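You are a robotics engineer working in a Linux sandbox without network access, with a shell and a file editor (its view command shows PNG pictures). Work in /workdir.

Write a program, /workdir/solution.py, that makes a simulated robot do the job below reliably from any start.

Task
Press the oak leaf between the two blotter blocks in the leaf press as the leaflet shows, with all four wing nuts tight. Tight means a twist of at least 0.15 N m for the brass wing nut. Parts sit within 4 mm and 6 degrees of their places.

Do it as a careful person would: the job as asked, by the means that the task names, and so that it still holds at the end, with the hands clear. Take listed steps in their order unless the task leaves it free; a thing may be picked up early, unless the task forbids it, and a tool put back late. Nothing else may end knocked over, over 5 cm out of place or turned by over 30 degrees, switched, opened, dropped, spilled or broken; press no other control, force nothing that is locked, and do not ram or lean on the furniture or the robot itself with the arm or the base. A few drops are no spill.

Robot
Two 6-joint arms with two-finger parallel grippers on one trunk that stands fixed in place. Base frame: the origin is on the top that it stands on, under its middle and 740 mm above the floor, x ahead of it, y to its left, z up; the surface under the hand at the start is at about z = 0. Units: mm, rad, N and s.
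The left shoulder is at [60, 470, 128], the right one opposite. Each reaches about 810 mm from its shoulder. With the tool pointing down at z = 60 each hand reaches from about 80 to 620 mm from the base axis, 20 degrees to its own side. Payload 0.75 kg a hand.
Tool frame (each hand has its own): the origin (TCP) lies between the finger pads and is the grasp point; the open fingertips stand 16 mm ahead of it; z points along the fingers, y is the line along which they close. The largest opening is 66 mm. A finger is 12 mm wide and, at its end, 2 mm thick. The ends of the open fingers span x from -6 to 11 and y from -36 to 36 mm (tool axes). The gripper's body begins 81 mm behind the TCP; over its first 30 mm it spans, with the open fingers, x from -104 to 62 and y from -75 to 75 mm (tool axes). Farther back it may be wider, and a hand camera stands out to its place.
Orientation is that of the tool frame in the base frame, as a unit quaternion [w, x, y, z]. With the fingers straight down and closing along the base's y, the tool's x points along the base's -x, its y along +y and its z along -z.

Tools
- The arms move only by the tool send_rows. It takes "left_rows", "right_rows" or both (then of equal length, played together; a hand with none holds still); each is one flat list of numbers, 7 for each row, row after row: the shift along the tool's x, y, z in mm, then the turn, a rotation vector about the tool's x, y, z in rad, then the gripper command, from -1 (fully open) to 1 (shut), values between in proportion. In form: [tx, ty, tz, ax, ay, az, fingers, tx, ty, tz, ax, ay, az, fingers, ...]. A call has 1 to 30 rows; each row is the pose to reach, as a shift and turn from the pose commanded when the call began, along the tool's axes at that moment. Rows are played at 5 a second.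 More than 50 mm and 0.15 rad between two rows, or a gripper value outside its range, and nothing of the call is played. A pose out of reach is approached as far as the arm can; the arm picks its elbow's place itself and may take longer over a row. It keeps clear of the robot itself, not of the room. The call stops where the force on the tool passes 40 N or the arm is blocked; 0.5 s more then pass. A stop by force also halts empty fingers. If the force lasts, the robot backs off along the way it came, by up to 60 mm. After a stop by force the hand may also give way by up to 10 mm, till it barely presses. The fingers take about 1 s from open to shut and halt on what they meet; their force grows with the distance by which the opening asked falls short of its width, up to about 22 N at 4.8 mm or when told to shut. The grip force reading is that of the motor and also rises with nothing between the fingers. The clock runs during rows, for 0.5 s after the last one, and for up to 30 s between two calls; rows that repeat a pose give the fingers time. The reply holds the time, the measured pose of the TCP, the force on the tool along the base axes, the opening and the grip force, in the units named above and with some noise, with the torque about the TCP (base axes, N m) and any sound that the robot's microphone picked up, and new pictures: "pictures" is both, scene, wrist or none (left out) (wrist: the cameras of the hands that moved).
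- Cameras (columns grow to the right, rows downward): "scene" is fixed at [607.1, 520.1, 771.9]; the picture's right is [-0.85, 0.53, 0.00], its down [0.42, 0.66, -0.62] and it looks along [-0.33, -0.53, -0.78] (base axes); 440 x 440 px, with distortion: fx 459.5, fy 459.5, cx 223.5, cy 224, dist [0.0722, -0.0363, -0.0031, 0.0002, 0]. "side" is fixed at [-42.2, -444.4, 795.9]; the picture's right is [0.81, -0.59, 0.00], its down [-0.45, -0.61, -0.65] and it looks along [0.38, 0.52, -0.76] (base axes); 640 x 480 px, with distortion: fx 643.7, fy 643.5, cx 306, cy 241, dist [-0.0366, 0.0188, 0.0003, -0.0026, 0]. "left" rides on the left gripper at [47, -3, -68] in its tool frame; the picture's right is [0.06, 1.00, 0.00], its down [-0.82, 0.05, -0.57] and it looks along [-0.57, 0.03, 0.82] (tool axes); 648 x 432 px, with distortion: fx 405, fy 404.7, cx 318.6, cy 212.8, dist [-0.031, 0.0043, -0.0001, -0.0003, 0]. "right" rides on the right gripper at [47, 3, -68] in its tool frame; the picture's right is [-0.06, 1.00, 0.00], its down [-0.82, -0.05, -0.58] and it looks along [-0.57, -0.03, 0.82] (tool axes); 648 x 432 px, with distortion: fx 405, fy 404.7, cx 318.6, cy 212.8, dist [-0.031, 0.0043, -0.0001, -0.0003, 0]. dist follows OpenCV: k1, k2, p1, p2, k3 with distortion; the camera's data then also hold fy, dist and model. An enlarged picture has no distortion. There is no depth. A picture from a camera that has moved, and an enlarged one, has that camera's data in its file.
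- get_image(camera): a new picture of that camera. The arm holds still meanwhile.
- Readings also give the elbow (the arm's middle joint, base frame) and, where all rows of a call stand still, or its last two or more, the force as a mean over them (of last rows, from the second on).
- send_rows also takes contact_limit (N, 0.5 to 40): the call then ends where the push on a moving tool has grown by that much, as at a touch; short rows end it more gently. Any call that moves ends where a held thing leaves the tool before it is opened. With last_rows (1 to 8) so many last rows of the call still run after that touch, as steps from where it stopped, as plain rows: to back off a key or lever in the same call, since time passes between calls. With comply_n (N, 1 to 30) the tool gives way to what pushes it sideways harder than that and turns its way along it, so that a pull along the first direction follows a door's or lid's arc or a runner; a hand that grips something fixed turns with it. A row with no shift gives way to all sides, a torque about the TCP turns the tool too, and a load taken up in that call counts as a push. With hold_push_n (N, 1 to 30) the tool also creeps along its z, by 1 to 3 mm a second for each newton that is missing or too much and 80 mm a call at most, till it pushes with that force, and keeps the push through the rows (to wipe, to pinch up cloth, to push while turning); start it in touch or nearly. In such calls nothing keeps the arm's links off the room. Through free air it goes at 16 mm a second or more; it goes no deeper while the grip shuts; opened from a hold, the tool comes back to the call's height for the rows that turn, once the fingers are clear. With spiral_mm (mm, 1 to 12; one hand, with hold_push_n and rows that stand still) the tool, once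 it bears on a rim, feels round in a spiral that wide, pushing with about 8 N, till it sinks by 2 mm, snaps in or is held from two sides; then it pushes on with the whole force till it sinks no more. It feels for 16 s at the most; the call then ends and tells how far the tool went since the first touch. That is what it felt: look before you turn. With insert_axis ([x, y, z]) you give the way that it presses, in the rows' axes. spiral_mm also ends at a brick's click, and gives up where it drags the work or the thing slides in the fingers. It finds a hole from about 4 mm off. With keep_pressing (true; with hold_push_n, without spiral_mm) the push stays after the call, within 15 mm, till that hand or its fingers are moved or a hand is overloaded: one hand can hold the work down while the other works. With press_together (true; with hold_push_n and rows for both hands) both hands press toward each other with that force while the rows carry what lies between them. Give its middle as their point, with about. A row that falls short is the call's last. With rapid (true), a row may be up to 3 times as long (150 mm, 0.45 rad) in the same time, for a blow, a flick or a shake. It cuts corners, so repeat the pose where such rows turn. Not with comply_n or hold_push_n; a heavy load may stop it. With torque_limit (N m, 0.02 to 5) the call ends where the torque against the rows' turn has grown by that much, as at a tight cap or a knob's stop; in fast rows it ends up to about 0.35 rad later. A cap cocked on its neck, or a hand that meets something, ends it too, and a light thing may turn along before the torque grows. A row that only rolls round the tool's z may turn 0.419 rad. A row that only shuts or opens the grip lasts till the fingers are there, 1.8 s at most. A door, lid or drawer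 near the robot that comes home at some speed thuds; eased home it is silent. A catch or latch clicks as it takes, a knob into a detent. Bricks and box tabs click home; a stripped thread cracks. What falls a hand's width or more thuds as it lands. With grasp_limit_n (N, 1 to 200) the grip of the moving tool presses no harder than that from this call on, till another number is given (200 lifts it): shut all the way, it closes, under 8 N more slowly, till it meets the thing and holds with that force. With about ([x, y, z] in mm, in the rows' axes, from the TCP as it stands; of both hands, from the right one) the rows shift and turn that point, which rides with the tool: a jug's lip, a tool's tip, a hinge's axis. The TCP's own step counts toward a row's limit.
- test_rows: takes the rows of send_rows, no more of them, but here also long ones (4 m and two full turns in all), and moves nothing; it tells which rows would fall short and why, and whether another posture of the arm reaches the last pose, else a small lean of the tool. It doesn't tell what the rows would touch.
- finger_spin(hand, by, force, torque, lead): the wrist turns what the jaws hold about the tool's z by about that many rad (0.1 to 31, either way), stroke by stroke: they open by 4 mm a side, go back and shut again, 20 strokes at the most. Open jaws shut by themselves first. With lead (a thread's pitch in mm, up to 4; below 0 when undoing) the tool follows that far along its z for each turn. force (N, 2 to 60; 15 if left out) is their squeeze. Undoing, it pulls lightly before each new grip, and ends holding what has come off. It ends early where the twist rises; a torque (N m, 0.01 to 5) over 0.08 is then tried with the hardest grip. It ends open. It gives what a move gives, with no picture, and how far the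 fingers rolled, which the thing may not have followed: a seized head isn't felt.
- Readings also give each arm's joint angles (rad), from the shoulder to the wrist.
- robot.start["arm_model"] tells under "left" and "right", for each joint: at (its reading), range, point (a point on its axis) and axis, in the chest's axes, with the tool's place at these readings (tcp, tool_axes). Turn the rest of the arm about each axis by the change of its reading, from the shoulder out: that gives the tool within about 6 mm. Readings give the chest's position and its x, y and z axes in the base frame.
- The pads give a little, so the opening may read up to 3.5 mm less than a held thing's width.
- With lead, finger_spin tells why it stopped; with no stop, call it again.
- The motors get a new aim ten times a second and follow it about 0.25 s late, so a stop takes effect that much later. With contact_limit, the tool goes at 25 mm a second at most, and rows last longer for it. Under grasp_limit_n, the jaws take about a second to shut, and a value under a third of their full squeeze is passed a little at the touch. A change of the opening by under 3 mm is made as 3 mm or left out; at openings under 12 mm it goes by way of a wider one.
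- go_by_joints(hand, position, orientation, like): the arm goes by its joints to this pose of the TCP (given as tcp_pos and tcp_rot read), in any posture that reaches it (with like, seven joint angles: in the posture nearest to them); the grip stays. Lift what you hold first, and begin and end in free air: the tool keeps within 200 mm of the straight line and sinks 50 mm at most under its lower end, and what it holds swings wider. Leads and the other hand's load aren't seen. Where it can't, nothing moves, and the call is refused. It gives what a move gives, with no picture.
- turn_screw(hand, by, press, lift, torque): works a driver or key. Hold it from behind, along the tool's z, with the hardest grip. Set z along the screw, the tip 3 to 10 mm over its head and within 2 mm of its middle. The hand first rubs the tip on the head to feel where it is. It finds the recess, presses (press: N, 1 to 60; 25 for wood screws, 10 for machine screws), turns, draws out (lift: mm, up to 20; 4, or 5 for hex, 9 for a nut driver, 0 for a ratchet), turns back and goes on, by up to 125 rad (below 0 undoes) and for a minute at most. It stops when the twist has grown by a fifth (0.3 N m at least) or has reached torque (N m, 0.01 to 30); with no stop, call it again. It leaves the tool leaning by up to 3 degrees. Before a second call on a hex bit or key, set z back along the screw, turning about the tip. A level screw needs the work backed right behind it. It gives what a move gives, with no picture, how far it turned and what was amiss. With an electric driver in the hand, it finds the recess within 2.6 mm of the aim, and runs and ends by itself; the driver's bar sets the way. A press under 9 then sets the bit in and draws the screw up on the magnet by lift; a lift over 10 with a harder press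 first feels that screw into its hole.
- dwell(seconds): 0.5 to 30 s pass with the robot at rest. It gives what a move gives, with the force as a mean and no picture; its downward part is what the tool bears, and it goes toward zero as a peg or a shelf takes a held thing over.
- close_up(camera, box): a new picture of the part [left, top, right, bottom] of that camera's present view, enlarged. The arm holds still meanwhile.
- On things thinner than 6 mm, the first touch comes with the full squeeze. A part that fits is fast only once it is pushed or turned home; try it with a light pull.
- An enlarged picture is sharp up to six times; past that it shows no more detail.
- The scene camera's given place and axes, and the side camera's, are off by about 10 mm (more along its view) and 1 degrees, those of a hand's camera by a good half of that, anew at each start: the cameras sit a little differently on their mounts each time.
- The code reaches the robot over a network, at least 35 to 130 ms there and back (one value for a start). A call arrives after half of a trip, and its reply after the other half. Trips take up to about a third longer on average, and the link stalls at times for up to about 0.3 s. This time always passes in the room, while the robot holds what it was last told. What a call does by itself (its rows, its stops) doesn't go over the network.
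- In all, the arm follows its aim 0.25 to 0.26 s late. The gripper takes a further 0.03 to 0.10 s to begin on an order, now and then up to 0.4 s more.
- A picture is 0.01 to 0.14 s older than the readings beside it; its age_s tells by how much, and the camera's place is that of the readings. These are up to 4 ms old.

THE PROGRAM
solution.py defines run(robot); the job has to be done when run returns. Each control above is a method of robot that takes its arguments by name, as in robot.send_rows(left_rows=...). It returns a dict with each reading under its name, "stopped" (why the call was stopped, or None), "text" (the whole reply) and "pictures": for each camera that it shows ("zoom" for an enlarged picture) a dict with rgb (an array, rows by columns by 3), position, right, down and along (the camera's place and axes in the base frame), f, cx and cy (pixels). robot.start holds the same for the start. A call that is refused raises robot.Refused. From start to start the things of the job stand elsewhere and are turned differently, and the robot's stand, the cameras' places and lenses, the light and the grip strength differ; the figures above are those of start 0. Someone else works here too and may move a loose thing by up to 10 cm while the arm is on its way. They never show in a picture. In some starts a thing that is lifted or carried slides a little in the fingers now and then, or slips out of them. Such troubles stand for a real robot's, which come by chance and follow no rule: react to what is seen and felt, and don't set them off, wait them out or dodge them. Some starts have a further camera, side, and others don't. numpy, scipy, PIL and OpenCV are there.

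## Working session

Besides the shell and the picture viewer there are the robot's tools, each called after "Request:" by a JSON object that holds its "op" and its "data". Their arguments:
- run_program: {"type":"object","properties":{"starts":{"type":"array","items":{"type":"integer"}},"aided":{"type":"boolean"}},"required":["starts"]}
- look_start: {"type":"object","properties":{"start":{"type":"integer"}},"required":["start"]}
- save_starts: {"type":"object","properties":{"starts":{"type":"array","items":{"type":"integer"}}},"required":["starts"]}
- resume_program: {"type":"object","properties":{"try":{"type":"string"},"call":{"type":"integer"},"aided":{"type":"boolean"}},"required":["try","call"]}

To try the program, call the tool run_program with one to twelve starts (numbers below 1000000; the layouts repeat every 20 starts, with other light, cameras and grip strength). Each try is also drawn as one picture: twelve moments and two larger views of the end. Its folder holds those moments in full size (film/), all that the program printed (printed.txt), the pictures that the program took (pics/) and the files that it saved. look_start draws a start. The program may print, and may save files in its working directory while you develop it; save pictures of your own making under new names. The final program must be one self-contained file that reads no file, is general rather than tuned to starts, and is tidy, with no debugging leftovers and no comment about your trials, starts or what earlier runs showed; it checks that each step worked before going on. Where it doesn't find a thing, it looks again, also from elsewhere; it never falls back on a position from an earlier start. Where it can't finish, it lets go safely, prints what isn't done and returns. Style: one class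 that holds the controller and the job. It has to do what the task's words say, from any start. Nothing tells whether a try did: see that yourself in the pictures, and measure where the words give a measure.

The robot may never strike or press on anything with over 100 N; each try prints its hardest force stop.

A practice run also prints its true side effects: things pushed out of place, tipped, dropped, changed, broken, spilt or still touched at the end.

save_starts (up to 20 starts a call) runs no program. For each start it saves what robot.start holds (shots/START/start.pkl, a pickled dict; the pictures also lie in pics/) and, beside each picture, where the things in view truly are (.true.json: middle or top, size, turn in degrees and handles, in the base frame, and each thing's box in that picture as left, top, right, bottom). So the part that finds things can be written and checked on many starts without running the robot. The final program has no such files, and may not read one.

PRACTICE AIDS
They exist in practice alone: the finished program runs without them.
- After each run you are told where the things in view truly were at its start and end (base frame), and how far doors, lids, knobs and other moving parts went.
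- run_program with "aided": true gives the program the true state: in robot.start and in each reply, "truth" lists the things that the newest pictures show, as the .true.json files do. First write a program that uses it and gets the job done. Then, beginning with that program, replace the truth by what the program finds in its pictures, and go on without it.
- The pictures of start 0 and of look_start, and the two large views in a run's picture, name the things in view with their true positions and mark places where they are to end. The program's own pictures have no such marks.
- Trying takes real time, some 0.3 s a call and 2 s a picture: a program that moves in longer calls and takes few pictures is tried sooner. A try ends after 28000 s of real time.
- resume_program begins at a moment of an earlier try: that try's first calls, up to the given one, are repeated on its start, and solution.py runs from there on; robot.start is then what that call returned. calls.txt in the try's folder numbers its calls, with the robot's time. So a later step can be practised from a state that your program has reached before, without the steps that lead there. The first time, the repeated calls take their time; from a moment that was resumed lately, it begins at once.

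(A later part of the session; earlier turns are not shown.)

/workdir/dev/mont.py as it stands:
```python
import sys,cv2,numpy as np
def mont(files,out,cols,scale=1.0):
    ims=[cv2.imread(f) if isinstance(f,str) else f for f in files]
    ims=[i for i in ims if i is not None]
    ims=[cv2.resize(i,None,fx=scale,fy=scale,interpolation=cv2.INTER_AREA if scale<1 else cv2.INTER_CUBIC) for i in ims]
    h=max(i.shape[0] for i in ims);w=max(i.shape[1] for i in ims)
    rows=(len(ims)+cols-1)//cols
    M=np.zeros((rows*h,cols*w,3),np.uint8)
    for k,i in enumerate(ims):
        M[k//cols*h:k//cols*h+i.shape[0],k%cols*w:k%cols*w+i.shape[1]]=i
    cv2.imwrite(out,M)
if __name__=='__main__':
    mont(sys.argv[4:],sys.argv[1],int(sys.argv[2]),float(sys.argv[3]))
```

Request:
{"op": "resume_program", "data": {"try": "013_start7", "call": 31}}

```text
start 7: the program crashed; ended at 209 s after 62 calls; force stops 0; side effects: press top is still touched; picture: runs/014_start7/film.png
truly, at the start (base frame, mm): leaf press base middle [262.0, -49.0, 40.0], turned 174.0 degrees; blotter block middle [216.0, 228.0, 26.0], turned -92.0 degrees; blotter block middle [396.0, 223.0, 26.0], turned -92.0 degrees; orange oak leaf middle [306.0, 231.0, 22.0], turned -92.0 degrees; press top plate middle [221.0, -247.0, 43.0], turned -92.0 degrees; brass wing nut middle [313.0, -204.0, 16.0], turned -17.0 degrees; brass wing nut middle [398.0, -212.0, 20.0], turned -92.0 degrees; brass wing nut middle [325.0, -290.0, 20.0], turned -92.0 degrees; brass wing nut middle [392.0, -304.0, 16.0], turned 84.0 degrees; press parts board middle [304.0, -10.0, 11.0], turned -92.0 degrees; leaf press leaflet middle [571.0, -54.0, 133.0], turned -90.0 degrees
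truly, at the end (base frame, mm): leaf press base middle [262.0, -49.0, 40.0], turned 174.0 degrees; blotter block middle [239.0, -48.0, 34.0], turned 174.0 degrees; blotter block middle [241.0, -48.0, 44.0], turned 174.0 degrees; orange oak leaf middle [264.0, -51.0, 39.0], turned 174.0 degrees; press top plate middle [262.0, -49.0, 114.0], turned 174.0 degrees; brass wing nut middle [313.0, -204.0, 16.0], turned -17.0 degrees; brass wing nut middle [398.0, -212.0, 20.0], turned -92.0 degrees; brass wing nut middle [325.0, -290.0, 20.0], turned -92.0 degrees; brass wing nut middle [392.0, -304.0, 16.0], turned 84.0 degrees; press parts board middle [304.0, -10.0, 11.0], turned -92.0 degrees; striped runner middle [341.0, 479.0, 15.0], its own corners [[341.0, 455.0, 1.0], [194.0, 528.0, 25.0], [211.0, 397.0, 1.0], [498.0, 447.0, 1.0]], 25% lying open; leaf press leaflet middle [571.0, -54.0, 133.0], turned -90.0 degrees
[-0.   -0.99  3.91 -0.   -0.   -0.01]
 at [-0.22  0.64 -1.12  0.   -0.    0.  ]
 gap 55.4 8.9
 held 0.76 [-0.   -1.17  0.01 -0.09 -1.48 -0.46] [266.6  -50.67  90.62  -6.55   1.65] 55.4
 held 0.8 [-0.    0.02  0.16 -0.01 -0.   -0.03] [265.29 -49.11  44.24  -6.28   0.38] 55.4
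 put [-0.41 -0.16  3.37  0.    0.    0.  ]
 check 0.8208955223880597 [-0.   -1.75  0.49 -0.    0.   -0.  ]
leaf [309.   227.2   23.71 -91.72   1.43]
leaf refit 0.7558674417913727 [-0.96  0.43 -0.54  0.    0.   -0.  ]
 at [-0.64  0.05 -0.23 -0.   -0.    0.  ]
 gap 51.7 3.6
 held 0.54 [-4.34 -0.88 -0.61  0.55 -1.39 -0.75] [269.85 -49.    84.55 173.19   1.25] 51.7
 held 0.73 [ 0.    0.04 -0.1  -0.09 -0.13  0.12] [265.43 -49.4   47.2  173.66   0.39] 51.7
 put [ 1.15  0.44  5.89  0.   -0.01  0.  ]
 check 0.9487179487179487 [ 2.18  1.77 -0.17  0.01  0.01 -0.  ]
blotter 2 [399.   246.    28.74  88.02   7.71]
blotter 2 refit 0.8208955223880597 [ 0.   -0.24  0.57  0.    0.    0.  ]
 at [ 0.49  1.    0.1  -0.    0.    0.  ]
 gap 55.6 5.4
 held 0.72 [-0.   -0.2  -0.11 -0.01 -2.93  0.2 ] [265.45 -49.1   91.12  -5.99   3.02] 55.6
 held 0.79 [-0.   -0.    0.12 -0.    0.06 -0.02] [265.44 -49.14  55.56  -6.14   0.37] 55.6
 put [-0.52  0.38  0.57  0.    0.    0.  ]
 check 0.8208955223880597 [ 0.   -1.35  0.68 -0.    0.   -0.  ]
saved sheets call 81 t 183.4
[ 225.46 -246.82   32.82   88.3     0.29]
top plate refit 0.8326235353956282 [-1.1   0.6   1.52 -0.   -0.   -0.  ]
 at [ 0.35  0.27 -0.32  0.    0.    0.  ]
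 gap 30.8 32.9
 lag [  1.96 -24.19 -13.24   1.48   2.24  -1.14] [  0.   -10.56  -8.5    0.     0.     0.  ]
 held 0.76 [ 0.98  0.41 -1.54  0.06 -0.65  0.13] [ 225.22 -247.01   56.63   88.31    0.4 ] 30.8
 lag [  2.03 -11.34 -14.95   2.1    0.73   6.23] [  0.   -17.91  -8.5    0.     0.     0.  ]
 held 0.91 [-0.01 -0.07  0.01  0.04 -0.05 -0.  ] [265.5  -48.18 104.92  -6.     0.48] 30.8
Traceback (most recent call last):
  File "solution.py", line 823, in run
    J.save('plate')
    ~~~~~~^^^^^^^^^
  File "solution.py", line 791, in save
    pickle.dump(st,open(name+'.pkl','wb')); print('saved',name,'call',s.robot.n,'t',s.robot.t)
    ~~~~~~~~~~~^^^^^^^^^^^^^^^^^^^^^^^^^^^
_pickle.PicklingError: Can't pickle <function plate_model at 0x7f6fc080ef20>: import of module '<run_path>' failed
```

```bash
cd /workdir; python3 dev/mont.py dev/m1.png 4 .6 runs/014_start7/v*.jpg
```

```text
(no output)
```

View /workdir/dev/m1.png

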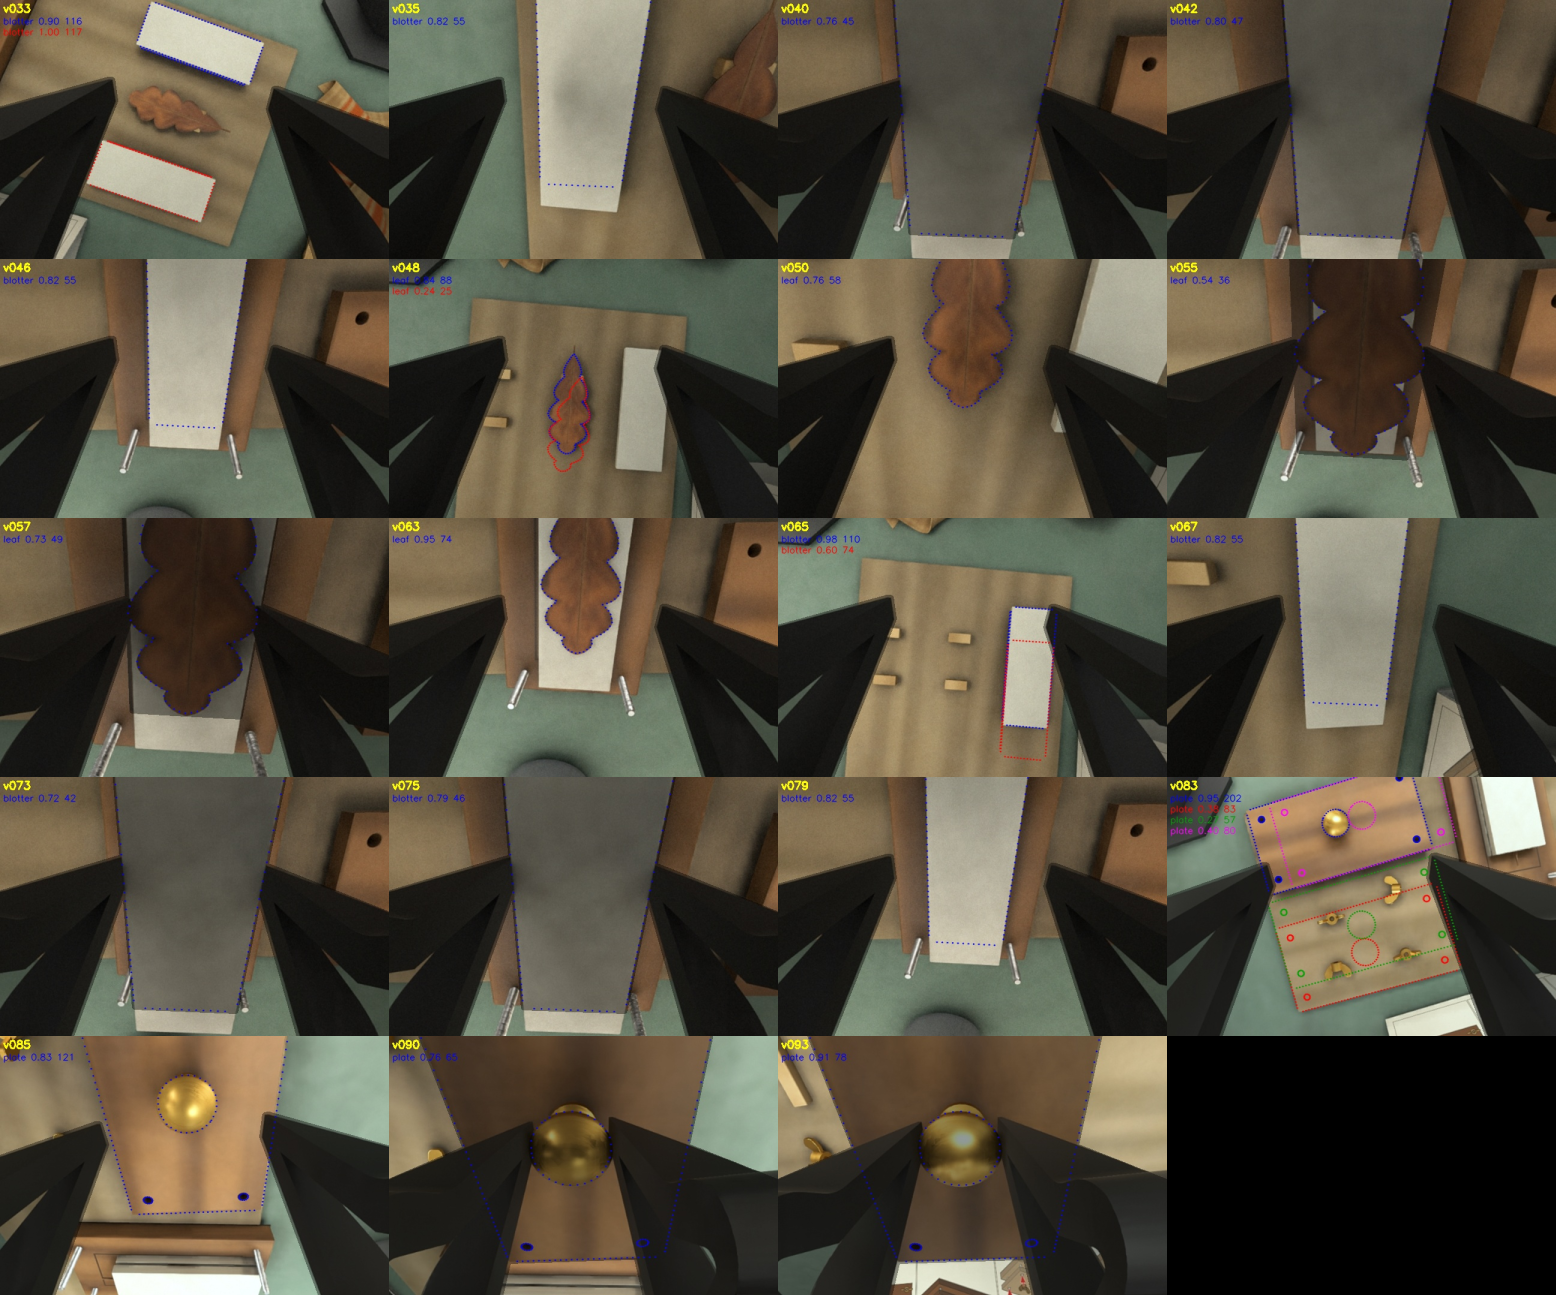

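```bash
cd /workdir; ls; wc -l p*.py dev/*.py; cat p1_geom.py p2_vision.py
```

```text
dev
p1_geom.py
p2_vision.py
p3_models.py
p4_space.py
p5_control.py
p6_job.py
pics
runs
shots
solution.py
start0
  126 p1_geom.py
  211 p2_vision.py
  108 p3_models.py
   18 p4_space.py
  224 p5_control.py
   61 p6_job.py
   14 dev/an1.py
   20 dev/an2.py
   30 dev/an3.py
   27 dev/an4.py
   53 dev/an5.py
   20 dev/an6.py
   32 dev/an7.py
   30 dev/an8.py
   33 dev/base0.py
    4 dev/build.py
   25 dev/kin.py
   13 dev/lib.py
   13 dev/mont.py
   13 dev/t1.py
   12 dev/t2.py
   16 dev/t3.py
   48 dev/t4.py
    4 dev/t5.py
   26 dev/tail_a.py
   21 dev/tail_ctl.py
   46 dev/tail_dev.py
  101 dev/vis0.py
 1349 total
"""Press the oak leaf between two blotters in the leaf press and tighten its four wing nuts.

All poses are 4 x 4 matrices in the base frame, in mm and rad. The readings of the arms are off
by degrees, so the program first calibrates each arm and its camera on the press base. Every
part is then located by fitting its edges to pictures of the hand cameras.
"""
from types import SimpleNamespace

import cv2
import numpy as np
from numpy.linalg import inv, norm
from scipy.optimize import least_squares
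from scipy.spatial.transform import Rotation

# ---------------------------------------------------------------------------------- poses


def pose(position=(0, 0, 0), rotation=np.eye(3)):
    T = np.eye(4)
    T[:3, :3], T[:3, 3] = rotation, position
    return T


def shift(x=0., y=0., z=0.):
    return pose((x, y, z))


def turn(x=0., y=0., z=0.):
    return pose(rotation=cv2.Rodrigues(np.array([x, y, z], float))[0])


def twist(six):
    """The pose with this shift and rotation vector."""
    return shift(*six[:3]) @ turn(*six[3:])


def untwist(T):
    return np.r_[T[:3, 3], Rotation.from_matrix(T[:3, :3]).as_rotvec()]


def level(x, y, z, yaw):
    return shift(x, y, z) @ turn(z=yaw)


def yaw_of(T):
    return np.arctan2(T[1, 0] - T[0, 1], T[0, 0] + T[1, 1])


def tilt_of(T):
    return np.arccos(np.clip(T[2, 2], -1, 1))


def wrap(angle, period=2 * np.pi):
    return (angle + period / 2) % period - period / 2


def apply(T, points):
    return np.asarray(points, float) @ T[:3, :3].T + T[:3, 3]


DOWN = turn(y=np.pi)  # fingers down, the camera looking along x
FLIP = turn(z=np.pi)

# ----------------------------------------------------------------------------- kinematics

JOINTS = [0, 1, 3, 4, 5, 6]  # the entries of a reading that are real joints


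def make_arm(name, start):
    """An arm's geometry with all joints at zero, and its state."""
    model = start["arm_model"][name]
    at, points, axes, limits = (np.array(model[key], float)[JOINTS]
                                for key in ("at", "point", "axis", "range"))
    T, home_points, signs = shift(*np.round(start["chest position"])), [], []
    for angle, point, axis in zip(at, points, axes):
        home_points.append(apply(T, point))
        signs.append(np.sign((T[:3, :3] @ axis).sum()))
        T = T @ shift(*point) @ turn(*-angle * axis / norm(axis)) @ shift(*-point)
    _, shoulder, elbow, _, wrist, _ = home_points
    return SimpleNamespace(
        name=name, side=np.sign(shoulder[1]), sign=np.array(signs), limits=limits.T,
        shoulder=shoulder, upper=(elbow - shoulder) * [1, 0, 1], fore=norm(wrist - elbow),
        hand=norm(apply(T, model["tcp"]) - wrist),
        q=at, command=at, offset=np.zeros(6), sag=np.zeros(6), fingers=-1., gap=66.)


def forward(arm, q):
    a = q * arm.sign
    return (shift(*arm.shoulder) @ turn(z=a[0]) @ turn(y=a[1]) @ shift(*arm.upper) @ turn(y=a[2])
            @ shift(z=arm.fore) @ turn(z=a[3]) @ turn(y=a[4]) @ turn(z=a[5]) @ shift(z=arm.hand))


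def stretch(arm, T):
    """The distance from the shoulder to the wrist with the tool at T."""
    return norm(T[:3, 3] - arm.hand * T[:3, 2] - arm.shoulder)


def inverse(arm, T, like):
    """The joint angles that reach T, or come closest to it, with the wrist posture of `like`."""
    d, upper = T[:3, 3] - arm.hand * T[:3, 2] - arm.shoulder, norm(arm.upper)
    span = np.clip(norm(d), 50, upper + arm.fore - 1e-3)
    heading, lean = np.arctan2(d[1], d[0]), np.arctan2(norm(d[:2]), d[2])
    upper_lean = (lean - np.arccos((span**2 + upper**2 - arm.fore**2) / (2 * span * upper))
                  - np.arctan2(arm.upper[0], arm.upper[2]))
    fore_lean = lean + np.arccos((span**2 + arm.fore**2 - upper**2) / (2 * span * arm.fore))
    W = turn(y=-fore_lean) @ turn(z=-heading) @ T
    options = [arm.sign * [heading, upper_lean, fore_lean - upper_lean,
                           np.arctan2(s * W[1, 2], s * W[0, 2]), s * np.arccos(min(W[2, 2], 1)),
                           np.arctan2(s * W[2, 1], -s * W[2, 0])] for s in (1, -1)]
    return min(options, key=lambda q: norm((q - like)[3:5]))


def droop(arm, q):
    """How far each joint rests from its command: the middle and half the width of the dead band."""
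    lever = (apply(turn(y=q[1]), arm.upper)[0] + arm.fore * np.sin(q[1] + q[2]) - 450) / 100
    return (np.array([0, -17 - 3.8 * lever, -8.5, 0, 0, 0]) / 1000 + arm.sag,
            np.array([2.5, 13.5 + 3.5 * lever, 7, 3, 3, 2.5]) / 1000)


def strain(arm, T):
    """The joint angles for T and how awkward they are, which is infinite out of reach."""
    q = inverse(arm, T, [0, 0, 0, 0, 1.5, 0])
    span = stretch(arm, T)
    if span > 594 or (q < arm.limits[0] + .12).any() or (q > arm.limits[1] - .12).any() or q[4] < .35:
        return q, np.inf
    return q, (max(span - 550, 0) / 20)**2 + .1 * q[5]**2 + .5 * q[3]**2

# --------------------------------------------------------------------------------- vision
# A model maps the camera's place, in the part's frame, to groups of edge samples. A sample is a
# point and its tangent. A group also says what its edges look like: a "step" towards the inside,
# "any" step or a dark "line", in which mix of brightness, redness and yellowness, and how strong.


def make_view(picture):
    """A picture without distortion, as brightness, redness and yellowness."""
    K = np.array([[picture["f"], 0, picture["cx"]],
                  [0, picture.get("fy", picture["f"]), picture["cy"]], [0, 0, 1]])
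    rgb = picture["rgb"]
    if "dist" in picture:
        maps = cv2.initUndistortRectifyMap(K, np.array(picture["dist"], float), None, K,
                                           rgb.shape[1::-1], cv2.CV_32FC1)
        rgb = cv2.remap(rgb, *maps, cv2.INTER_CUBIC, borderMode=cv2.BORDER_REPLICATE)
    axes = np.transpose([picture["right"], picture["down"], picture["along"]])
    log = np.log(cv2.GaussianBlur(rgb.astype(np.float32), (0, 0), .7) + 10)
    return SimpleNamespace(
        K=K, T=pose(picture["position"], Rotation.from_matrix(axes).as_matrix()), rgb=rgb,
        tones=np.dstack([log.mean(2), log[..., 0] - log[..., 1], log[..., 1] - log[..., 2]]),
        free=np.ones(rgb.shape[:2], np.uint8))


def project(view, points):
    seen = apply(inv(view.T), points)
    return seen[..., :2] / np.maximum(seen[..., 2:], 1) * np.diag(view.K)[:2] + view.K[:2, 2]


def on_plane(view, pixel, z):
    """Where the ray of this pixel comes down to the height z."""
    ray = view.T[:3, :3] @ inv(view.K) @ [*pixel, 1]
    return view.T[:3, 3] + ray * (z - view.T[2, 3]) / ray[2]


def sample(image, pixels):
    return cv2.remap(image, pixels.astype(np.float32), None, cv2.INTER_LINEAR,
                     borderMode=cv2.BORDER_REPLICATE)


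def visible(view, pixels):
    return cv2.remap(view.free, pixels.astype(np.float32), None, cv2.INTER_NEAREST) > 0


def hide(view, points, margin=3):
    """Mark what the convex hull of these points covers as unusable."""
    hull = cv2.convexHull(project(view, points).clip(-5000, 5000).round().astype(np.int32))
    cv2.fillConvexPoly(view.free, hull, 0)
    cv2.polylines(view.free, [hull], True, 0, round(2 * margin))


def along(corners, step, closed=True):
    """Edge samples along a polygon."""
    corners = np.asarray(corners, float)
    corners = np.vstack([corners, corners[:1]]) if closed else corners
    sides = np.diff(corners, axis=0)
    lengths = norm(sides, axis=1) + 1e-9
    ends = np.cumsum(lengths)
    count = max(1, round(ends[-1] / step))
    s = (np.arange(count) + .5) * ends[-1] / count
    k = np.searchsorted(ends, s)
    tangents = sides[k] / lengths[k, None]
    return np.hstack([corners[k + 1] - (ends[k] - s)[:, None] * tangents, tangents])


def rectangle(a, b, z=0.):
    return np.array([[a, b, z], [-a, b, z], [-a, -b, z], [a, -b, z]], float)


def circle(radius, z, centre=(0, 0), count=20):
    angles = np.arange(count) * 2 * np.pi / count
    return np.c_[centre[0] + radius * np.cos(angles), centre[1] + radius * np.sin(angles),
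                 np.full(count, z)]


def silhouette(solids, eye, step):
    """Edge samples around a union of convex solids, each given by its corners."""
    ahead = np.vstack(solids).mean(0) - eye
    ahead /= norm(ahead)
    right = np.cross(ahead, np.eye(3)[np.argmin(abs(ahead))])
    axes = np.array([right, np.cross(ahead, right), ahead * norm(right)]).T

    def flatten(points):
        seen = (points - eye) @ axes
        return 1000 * seen[:, :2] / seen[:, 2:]

    rims = [solid[cv2.convexHull(flatten(solid).astype(np.float32), clockwise=True,
                                 returnPoints=False)[:, 0]] for solid in solids]
    edges = []
    for rim in rims:
        samples = along(rim, step)
        for other in rims:
            if other is not rim:
                corners = flatten(other)
                sides = np.roll(corners, -1, 0) - corners
                d = flatten(samples[:, :3])[:, None] - corners
                outside = (sides[:, 0] * d[..., 1] - sides[:, 1] * d[..., 0]) / norm(sides, axis=1)
                samples = samples[outside.max(1) > 1]
        edges.append(samples)
    return np.vstack(edges)


def find_edges(view, T, model, reach):
    """Rows of a model point, the pixel where its edge shows, the edge's normal and a weight."""
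    found = []
    steps = np.arange(-reach - 3, reach + 4.)
    for samples, kind, mix, strength in model(apply(inv(T), view.T[:3, 3])):
        if not len(samples):
            continue
        pixels = project(view, apply(T, samples[:, :3]))
        tangents = project(view, apply(T, samples[:, :3] + .1 * samples[:, 3:])) - pixels
        tangents /= norm(tangents, axis=1, keepdims=True) + 1e-12
        normals = tangents[:, ::-1] * [1, -1]
        grid = pixels[:, None] + steps[:, None] * normals[:, None]
        tones = sum(sample(view.tones, grid + k * tangents[:, None]) for k in (-1, 0, 1)) / 3 * mix
        if kind == "line":
            score = ((tones[:, 6:] + tones[:, :-6]) / 2 - tones[:, 3:-3]).sum(2)
        else:
            rise = tones[:, 4:-2] - tones[:, 2:-4]
            score = rise.sum(2) if kind == "step" else norm(rise, axis=2)
        free = visible(view, grid)
        free = free[:, 1:-5] & free[:, 5:-1]
        peak = (score[:, 1:-1] >= score[:, 2:]) & (score[:, 1:-1] >= score[:, :-2]) & free[:, 1:-1]
        rating = np.where(peak, score[:, 1:-1], 0) * np.exp(-.5 * (steps[4:-4] / reach)**2)
        i, j = np.arange(len(samples)), 1 + rating.argmax(1)
        before, best, after = score[i, j - 1], score[i, j], score[i, j + 1]
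        offset = steps[3 + j] + np.clip((before - after) / 2
                                        / np.minimum(before - 2 * best + after, -1e-9), -.5, .5)
        weight = np.clip(best / strength - .3, 0, 1) * peak[i, j - 1]
        rows = np.c_[samples[:, :3], pixels + offset[:, None] * normals, normals, weight]
        found.append(rows[free[:, reach]])
    return np.vstack(found)


def fit(views, model, guess, spread, reaches=(16, 10, 6, 4, 3, 3), begin=None):
    """Fit a model's edges to the views. `spread` is how unsure the guess is, along its axes."""
    T, prior = guess if begin is None else begin, 1 / np.square(spread)
    for reach in reaches:
        edges = [find_edges(view, T, model, reach) for view in views]

        def misses(T):
            return np.concatenate([((project(view, apply(T, rows[:, :3])) - rows[:, 3:5])
                                    * rows[:, 5:7]).sum(1) for view, rows in zip(views, edges)])

        strength = np.concatenate([rows[:, 7] for rows in edges])
        miss, step, away = misses(T), np.zeros(6), untwist(inv(guess) @ T)
        J = np.transpose([(misses(T @ twist(d)) - miss) / d.sum()
                          for d in np.diag([1e-2] * 3 + [1e-4] * 3)])
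        for scale in np.maximum(reach / np.array([1.5, 3, 5, 5]), .6):
            weight = strength / (1 + ((miss + J @ step) / scale)**2)**2 / scale**2
            information = (J.T * weight) @ J
            step = -np.linalg.solve(information + np.diag(prior), J.T @ (weight * miss) + prior * away)
        T = T @ twist(step)
    support = strength[abs(misses(T)) < 1.3].sum()
    return SimpleNamespace(T=T, support=support, share=support / max(len(miss), 1),
                           information=information)


def candidates(view, model, z, count, period=np.pi):
    """The level poses at the height z at which the model's edges show best."""
    cell = 1.5
    X, Y = np.meshgrid(np.arange(60, 560, cell), np.arange(-480, 500, cell))
    pixels = project(view, np.dstack([X, Y, np.full_like(X, z)]))
    free = cv2.erode(visible(view, pixels).astype(np.uint8), np.ones((5, 5))) > 0
    free &= norm(np.dstack([X, Y]) - view.T[:2, 3], axis=2) < 2.2 * (view.T[2, 3] - z)
    if not free.any():
        return []
    crop = np.ix_(free.any(1), free.any(0))
    X, Y, free = X[crop], Y[crop], free[crop]
    tones = cv2.GaussianBlur(sample(view.tones, pixels[crop]), (0, 0), .7)
    angles, pad = np.arange(24) * np.pi / 12, 45
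    groups = []
    for samples, kind, mix, strength in model(np.array([0, 0, 1e4])):
        samples = samples[abs(samples[:, 2]) < 10]
        dy, dx = np.gradient(tones * np.float32(mix), axis=(0, 1))
        maps = []
        for c, s in zip(np.cos(angles, dtype=np.float32), np.sin(angles, dtype=np.float32)):
            rise, cross = c * dx + s * dy, c * dy - s * dx
            if kind == "line":
                gy, gx = np.gradient(rise.sum(2))
                score = 6 * (c * gx + s * gy) - 4 * abs(c * gy - s * gx)
            elif kind == "step":
                score = 2 * (rise.sum(2) - abs(cross.sum(2)))
            else:
                score = 2 * (norm(rise, axis=2) - norm(cross, axis=2))
            score = cv2.dilate(np.clip(score / strength, 0, 1) * free, np.ones((4, 4)))
            score = cv2.GaussianBlur(np.where(free, score, .3).astype(np.float32), (0, 0), 1.5)
            maps.append(np.pad(score[::2, ::2], pad, constant_values=.3))
        groups.append((samples, maps))
    yaws = np.arange(0, period, np.pi / 36)
    rows, columns = X[::2, ::2].shape
    votes = np.zeros((len(yaws), rows, columns), np.float32)
    for vote, yaw in zip(votes, yaws):
        for samples, maps in groups:
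            places = (apply(turn(z=yaw), samples[:, :3]) / (2 * cell)).round().astype(int) + pad
            bins = ((np.arctan2(samples[:, 3], -samples[:, 4]) + yaw) / angles[1]).round()
            for (i, j, _), k in zip(places, bins.astype(int) % 24):
                vote += maps[k][j:j + rows, i:i + columns]
    best = []
    for _ in range(count):
        k, j, i = np.unravel_index(votes.argmax(), votes.shape)
        best.append(level(X[2 * j, 2 * i], Y[2 * j, 2 * i], z, yaws[k]))
        votes[abs(wrap(yaws - yaws[k], period)) < .3, max(j - 6, 0):j + 7, max(i - 6, 0):i + 7] = 0
    return best



def whitener(found, floor):
    """The matrix that scales the error of a fitted pose to standard deviations."""
    covariance = 9 * inv(found.information + 1e-4 * np.eye(6)) + np.diag(np.square(floor))
    return inv(np.linalg.cholesky(covariance))
```

```bash
cd /workdir; cat p3_models.py p4_space.py
```

```text
# ---------------------------------------------------------------------------------- parts
# A flat part's frame lies in the middle of its top face, x along its length. A nut's frame lies
# in the middle of its boss's top face, x along its wings and z the way they point.

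BOARD_TOP, BASE_TOP = 9., 30.
STUDS = rectangle(89, 39)
STUD_HEIGHT, STUD_RADIUS, HOLE_RADIUS = 41.5, 3., 3.75
PLATE_THICKNESS, BLOTTER_THICKNESS, BASE_THICKNESS = 14., 9., 21.
BOSS_RADIUS, BOSS_HEIGHT, WING_HALF = 7.25, 10., 1.8
WING = np.array([(6.9, -7), (12.2, -4.4), (17.5, 1.8), (17.9, 3.7), (17.9, 7.4), (17, 9.7),
                 (14.7, 10.8), (11, 10.8), (9.6, 9.6), (5.7, 0)])
KNOB_HEIGHT = 23.
KNOB = np.array([(15.6 * np.cos(a), KNOB_HEIGHT + 10.3 * np.sin(a)) for a in np.linspace(-1.2, 1.2, 7)])
LEAF = np.array([(-55.7, 1), (-46, 6.8), (-40, 9.6), (-34, 11), (-30, 10.3), (-28, 9), (-20, 15.5),
                 (-12.5, 19.8), (-7, 21), (-2, 19.5), (1, 16.5), (2, 14.3), (10, 21.8), (15, 25),
                 (19.5, 26.1), (24, 24.5), (28, 20), (29.8, 15.2), (35, 21), (41.5, 23.2), (47, 21),
                 (52, 15.5), (55.4, 9.5), (58, 11), (62, 9.7), (66, 5), (67.5, 0)]) - [5.6, 0]


def slab_edges(half_length, half_width, thickness, eye):
    """A slab's top edges that face away from the eye, those that face it, and its visible feet."""
    far, near = [np.zeros((0, 6))], [np.zeros((0, 6))]
    corners = rectangle(half_length, half_width)
    for a, b in zip(corners, np.roll(corners, -1, 0)):
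        (far if np.cross(b - a, eye - a)[2] > 0 else near).append(along([a, b], 4, False)[1:-1])
    near = np.vstack(near)
    return np.vstack(far), near, near - [0, 0, thickness, 0, 0, 0]


def stud_edges(eye, lowest):
    sides = []
    for stud in STUDS:
        aside = np.cross([0, 0, 1], eye - stud)
        aside *= STUD_RADIUS / norm(aside)
        low, high = stud + [0, 0, lowest], stud + [0, 0, STUD_HEIGHT - 2]
        sides += [along([low + aside, high + aside], 3, False),
                  along([high - aside, low - aside], 3, False)]
    return np.vstack(sides)


def base_model(eye):
    far, _, _ = slab_edges(105, 55, BASE_THICKNESS, eye)
    return [(along(rectangle(76.2, 30.3), 4), "line", (1, 0, 0), .06),
            (far, "step", (0, 1, 0), .03), (stud_edges(eye, 6), "step", (.2, -1, -1), .08)]


def blotter_model(eye):
    far, near, feet = slab_edges(74, 28, BLOTTER_THICKNESS, eye)
    return [(far, "step", (1, -.5, -.5), .15), (near, "step", (1, 0, 0), .08),
            (feet, "step", (.3, -1, -1), .15)]


def leaf_model(eye):
    outline = np.vstack([LEAF * [1, -1], LEAF[-2::-1]])
    return [(along(np.c_[outline, np.full(len(outline), -.5)], 3), "step", (0, 1, .3), .08)]


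def plate_model(eye):
    far, near, _ = slab_edges(105, 55, PLATE_THICKNESS, eye)
    holes = np.vstack([along(circle(HOLE_RADIUS, 0, stud), 1.6) for stud in STUDS])
    return [(far, "any", (.5, 1, 1), .05), (near, "step", (1, 0, 0), .15),
            (holes, "step", (-1, 0, 0), .25), (knob_edges(eye), "any", (.5, 1, 1), .15)]


def knob_edges(eye):
    return silhouette([np.vstack([circle(*ring) for ring in KNOB])], eye, 3)


def nut_solids():
    boss = np.vstack([circle(BOSS_RADIUS, 0), circle(BOSS_RADIUS, -BOSS_HEIGHT)])
    wing = np.vstack([np.insert(WING, 1, y, axis=1) for y in (WING_HALF, -WING_HALF)])
    return [boss, wing, wing * [-1, 1, 1]]


def nut_model(eye):
    return [(silhouette(nut_solids(), eye, 1.2), "any", (.6, 1, 1), .15)]


def finger_model(gap):
    """The outline of the fingers' ends, in the tool frame, as the hand's own camera sees it."""
    corners = np.array([[16.8, 16.5, -19], [9.6, 1.65, 16], [9.6, 0, 16], [-.4, 0, 16],
                        [-13.1, 3.5, -19]]) + [0, gap / 2, 0]
    samples = np.vstack([along(corners, 1.2, False), along(corners[::-1] * [1, -1, 1], 1.2, False)])
    return lambda eye: [(samples, "step", (-1, 0, 0), .15)]


def box_corners(half_length, half_width, thickness):
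    return np.vstack([rectangle(half_length, half_width), rectangle(half_length, half_width, -thickness)])


def make_part(name, model, corners, rest, period, width, grip, squeeze):
    """`rest` is the height of its frame at the start, `grip` where the fingers' ends go."""
    return SimpleNamespace(name=name, model=model, corners=corners, thickness=-corners[:, 2].min(),
                           rest=rest, period=period, width=width, grip=grip, squeeze=squeeze, T=None)


def make_blotter(name):
    return make_part(name, blotter_model, box_corners(74, 28, BLOTTER_THICKNESS), 30, np.pi, 56, (0, 0, -6.5), 8)


def make_leaf():
    return make_part("leaf", leaf_model, box_corners(62, 26, 2), 23, 2 * np.pi, 52, (13.9, 0, -5), 3)


def make_plate():
    return make_part("top plate", plate_model, box_corners(105, 55, PLATE_THICKNESS), 33, np.pi, 31,
                     (0, 0, KNOB_HEIGHT - 11), 200)

# ---------------------------------------------------------------------------------- space


def finger_solids(gap):
    """The corners of both fingers in the tool frame."""
    finger = np.array([[9.6, 0, 16], [-.4, 0, 16], [9.6, 1.7, 16], [-.4, 1.7, 16], [23, 29, -50],
                       [-24, 29, -50], [-24, 6.5, -50], [23, 6.5, -50]]) + [0, gap / 2, 0]
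    return [finger, finger * [1, -1, 1]]


def hand_points(gap):
    """Points on the outside of the hand, in the tool frame."""
    points = [along(rectangle(83, 75, z) - [21, 0, 0], 20)[:, :3] for z in (-81, -130)]
    points += [rectangle(14, 14, -64) + [54, 0, 0], circle(50, -200)]
    for finger in finger_solids(gap):
        points += [np.linspace(finger[i], finger[j], 14) for i, j in ((0, 7), (1, 6), (2, 4), (3, 5))]
    return np.vstack(points)
```

```bash
cd /workdir; cat p5_control.py
```

```text
class Trouble(Exception):
    """A step did not work."""


class LeafPress:
    """The controller of both arms and the job."""

    def __init__(self, robot):
        self.robot = robot
        self.arms = self.left, self.right = [make_arm(name, robot.start) for name in ("left", "right")]
        for arm in self.arms:
            arm.mount = arm.camera = (inv(forward(arm, arm.q))
                                      @ make_view(robot.start["pictures"][arm.name]).T)
        self.base = None
        self.wall = 465.
        self.stack = []

    # ------------------------------------------------------------------------- controller

    def tool(self, arm):
        """The true pose of the tool."""
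        return forward(arm, arm.q + arm.offset)

    def read(self, reply, arm):
        w, *xyz = reply[arm.name + "_tcp_rot"]
        T = pose(reply[arm.name + "_tcp_pos"], Rotation.from_quat([*xyz, w]).as_matrix())
        arm.q = inverse(arm, T, np.array(reply[arm.name + "_joint angles"])[JOINTS])
        arm.gap = reply[arm.name + "_finger_gap"]
        return reply

    def anchor(self, arm):
        """Command a known pose near the present one, for later rows to count from."""
        arm.command = arm.q + droop(arm, arm.q)[0]
        T = forward(arm, arm.command)
        *xyz, w = Rotation.from_matrix(T[:3, :3]).as_quat().tolist()
        self.read(self.robot.go_by_joints(hand=arm.name, position=T[:3, 3].tolist(), orientation=[w, *xyz],
                                          like=np.insert(arm.command, 2, 0).tolist()), arm)

    def send(self, arm, commands, **options):
        """Send joint commands as rows, with more rows in between where a step is too long."""
        chain = [arm.command]
        for command in commands:
            step = untwist(inv(forward(arm, chain[-1])) @ forward(arm, command))
            count = int(max(norm(step[:3]) / 46, norm(step[3:]) / .14)) + 1
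            chain += list(np.linspace(chain[-1], command, count + 1)[1:])
        for first in range(1, len(chain), 30):
            origin, part = inv(forward(arm, arm.command)), chain[first:first + 30]
            rows = [[*untwist(origin @ forward(arm, command)), arm.fingers] for command in part]
            reply = self.read(self.robot.send_rows(**{arm.name + "_rows": np.ravel(rows).tolist()},
                                                   **options), arm)
            arm.command = part[-1]
            if reply["stopped"]:
                arm.command = arm.q + droop(arm, arm.q)[0]
                break
        return reply

    def move(self, arm, *goals, speed=1., **options):
        """Go along straight lines through these true poses, making up for the joints' friction."""
        q, commands = arm.q + arm.offset, []
        held, slack = q.copy(), arm.command - arm.q - droop(arm, arm.q)[0]
        for goal in goals:
            end, origin = inverse(arm, goal, q), forward(arm, q)[:3, 3]
            rows = max(norm(goal[:3, 3] - origin) / 28, abs(end - q).max() / .1) / speed
            for share in (1 - np.cos(np.linspace(0, np.pi, int(rows) + 3)[1:])) / 2:
                between = q + share * (end - q)
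                T = pose(origin + share * (goal[:3, 3] - origin), forward(arm, between)[:3, :3])
                between = inverse(arm, T, between)
                middle, band = droop(arm, between)
                moving = abs(between - held) > 1.5e-3
                slack = np.where(moving, np.sign(between - held) * band, np.clip(slack, -band, band))
                held[moving] = between[moving]
                commands.append(between - arm.offset + middle + slack)
            q = end
        return self.send(arm, commands, **options)

    def trim(self, arm, goal, tolerance=.5):
        """Take out the last millimetres sideways with the wrist, whose joints stick least."""
        wrist = np.array([0, 0, 0, 1, 1, 1])
        for attempt in range(5):
            error = untwist(inv(self.tool(arm)) @ goal)[[0, 1, 5]]
            if norm(error * [1, 1, 60]) < tolerance:
                break
            here = inv(forward(arm, arm.q))
            J = np.transpose([untwist(here @ forward(arm, arm.q + d)) for d in np.eye(6)[3:] * 1e-4])
            step = np.r_[0, 0, 0, np.linalg.solve(J[[0, 1, 5]] / 1e-4, error)]
            command = arm.command + .8 * step if attempt else arm.q + droop(arm, arm.q)[0] + step
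            self.send(arm, [command + wiggle * wrist for wiggle in (.014, -.01, .006, 0)])

    def set_gap(self, arm, gap, **options):
        arm.fingers = float(np.clip((33 - gap) / 33.8, -1, 1))
        return self.send(arm, [arm.command] * 2, **options)

    # ---------------------------------------------------------------------------- looking

    def aim(self, view):
        """Put a view where the calibration says that its camera was."""
        view.tool = forward(view.arm, view.q + view.arm.offset)
        view.T = view.tool @ view.arm.camera
        return view

    def look(self, arm, at=None, radius=30):
        """A view of the hand's camera, enlarged around a point if one is given."""
        if at is None:
            view = make_view(self.robot.get_image(camera=arm.name)["pictures"][arm.name])
        else:
            lens = self.robot.start["pictures"][arm.name]
            seen = apply(inv(self.tool(arm) @ arm.camera), at)
            size = np.array(lens["rgb"].shape[1::-1])
            half = size * np.clip(lens["f"] * radius / seen[2] / size[1], .09, .45)
            centre = np.clip(seen[:2] / seen[2] * lens["f"] + [lens["cx"], lens["cy"]], half, size - half)
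            box = np.r_[centre - half, centre + half].round().astype(int).tolist()
            view = make_view(self.robot.close_up(camera=arm.name, box=box)["pictures"]["zoom"])
        arm.q = inverse(arm, view.T @ inv(arm.mount), arm.q)
        view.arm, view.q = arm, arm.q
        self.aim(view)
        for finger in finger_solids(arm.gap):
            hide(view, apply(view.tool, finger), .9 * view.K[0, 0] / 100)
        return view

    def clear(self, T, height):
        """Whether the hand at T stays above this height, before the leaflet and off the camera pole."""
        x, y, z = apply(T, hand_points(66)).T
        return z.min() > height and (x - .7 * z).max() < self.wall and np.hypot(x, y).min() > 75

    def viewpoints(self, arm, point, distance):
        """The tool poses in reach from which the camera has this point in the middle of its view."""
        poses = []
        for yaw in np.arange(0, 2 * np.pi, np.pi / 12):
            for pitch in np.radians([-20, -10, 0, 10, 20, 35]):
                T = level(*point, yaw) @ DOWN @ turn(y=pitch)
                T = T @ shift(*-apply(arm.camera, [0, 0, distance]))
                if stretch(arm, T) < 580 and strain(arm, T)[1] < np.inf and self.clear(T, 110):
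                    poses.append(T)
        return poses

    def overlook(self, arm, point, distance):
        """Look at a point as steeply from above as the arm can."""
        def cost(T):
            return 6 * (T @ arm.camera)[2, 2] + .5 * strain(arm, T)[1] + .15 * norm(strain(arm, T)[0] - arm.q)

        poses = self.viewpoints(arm, point, distance)
        if poses:
            self.travel(arm, min(poses, key=cost))
        return self.look(arm)

    def travel(self, arm, goal, height=130):
        """Go to a pose by way of a safe height."""
        here = self.tool(arm)
        up, over = (shift(z=max(height - T[2, 3], 0)) @ T for T in (here, goal))
        self.move(arm, *[T for T, end in ((up, here), (over, goal)) if T[2, 3] > end[2, 3] + 2], goal)

    # ------------------------------------------------------------------------ calibration

    def fit_fingers(self, arm):
        """Measure where the camera sits by how it sees its own fingers."""
        view = self.look(arm)
        view.free[:] = 1
        found = max((fit([view], finger_model(arm.gap), view.tool, [5, 5, 6, .008, .008, .008],
                         (30, 20, 12, 6, 4, 3), view.tool @ shift(x, y))
                     for x in (-4, 4) for y in (-4, 4)), key=lambda found: found.share)
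        if found.share < .4:
            raise Trouble(f"the {arm.name} camera does not see its fingers")
        arm.fingers_seen = inv(view.T) @ found.T, whitener(found, [.1, .1, .2, .002, .002, .002])
        arm.camera = inv(arm.fingers_seen[0])

    def calibrate(self, sightings):
        """Fit the joints' offsets, the cameras' mounts and the base's pose to views of the base."""
        spread = np.r_[np.tile([.03, .008, .008, .05, .05, .05, 7, 7, 7, .01, .01, .01], 2), 50, 50, 1, 1]
        guess = level(*self.base[:2, 3], BASE_TOP, yaw_of(self.base))

        def residuals(x):
            for arm, values in zip(self.arms, x[:24].reshape(2, 12)):
                arm.offset, arm.camera = values[:6], arm.mount @ twist(values[6:])
            self.base = guess @ level(*x[24:])
            return np.concatenate(
                [x / spread]
                + [arm.fingers_seen[1] @ untwist(arm.camera @ arm.fingers_seen[0]) for arm in self.arms]
                + [weights @ untwist(inv(self.base) @ self.aim(view).T @ seen)
                   for view, seen, weights in sightings])

        x = least_squares(residuals, np.zeros(len(spread)), x_scale=spread, max_nfev=8).x
        return residuals(least_squares(residuals, x, x_scale=spread, loss="soft_l1", f_scale=2,
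                                       max_nfev=8).x)

    def sight_base(self, view):
        """The base's pose in a view taken before the calibration is complete."""
        guesses = candidates(view, base_model, BASE_TOP, 3)
        found = max((fit([view], base_model, guess, [15, 15, 15, .08, .08, .1], (24, 16, 10, 6, 4, 3, 3))
                     for guess in guesses), key=lambda found: found.support, default=None)
        if found is None or found.share < .7 or found.support < 110:
            return []
        if self.base is None:
            self.base = found.T
        elif abs(wrap(yaw_of(found.T) - yaw_of(self.base))) > np.pi / 2:
            found = fit([view], base_model, found.T @ FLIP, [15, 15, 15, .08, .08, .1], (3,))
        return [(view, inv(view.T) @ found.T, whitener(found, [.3, .3, .4, .002, .002, .0015]))]

    def survey(self):
        """Find the base and calibrate both arms on it."""
        for arm in self.arms:
            self.anchor(arm)
            self.fit_fingers(arm)
        self.park(self.right)
        sightings = []
        for place in ((290, 30), (250, 110), (300, -70), (390, 50), (200, 0)):
            sightings = sightings or self.sight_base(self.overlook(self.left, (*place, BASE_TOP), 330))
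        if not sightings:
            raise Trouble("the press base was not found")
        for arm in self.arms:
            poses = self.viewpoints(arm, (*self.base[:2, 3], BASE_TOP), 260)
            joints = np.array([strain(arm, T)[0] for T in poses]) * [1, 1, 1, 2, 2, 1]
            chosen = [np.argmin(abs(joints[:, 3]) + abs(joints[:, 5]))]
            while len(chosen) < 5:
                chosen.append(norm(joints[:, None] - joints[chosen], axis=2).min(1).argmax())
            for k in sorted(chosen, key=lambda k: joints[k, 5] * -np.sign(arm.q[5])):
                self.travel(arm, poses[k])
                sightings += self.sight_base(self.look(arm))
            self.park(arm)
        return self.calibrate(sightings), sightings

    def park(self, arm):
        self.travel(arm, level(270, 330 * arm.side, 200, 0) @ DOWN)
```

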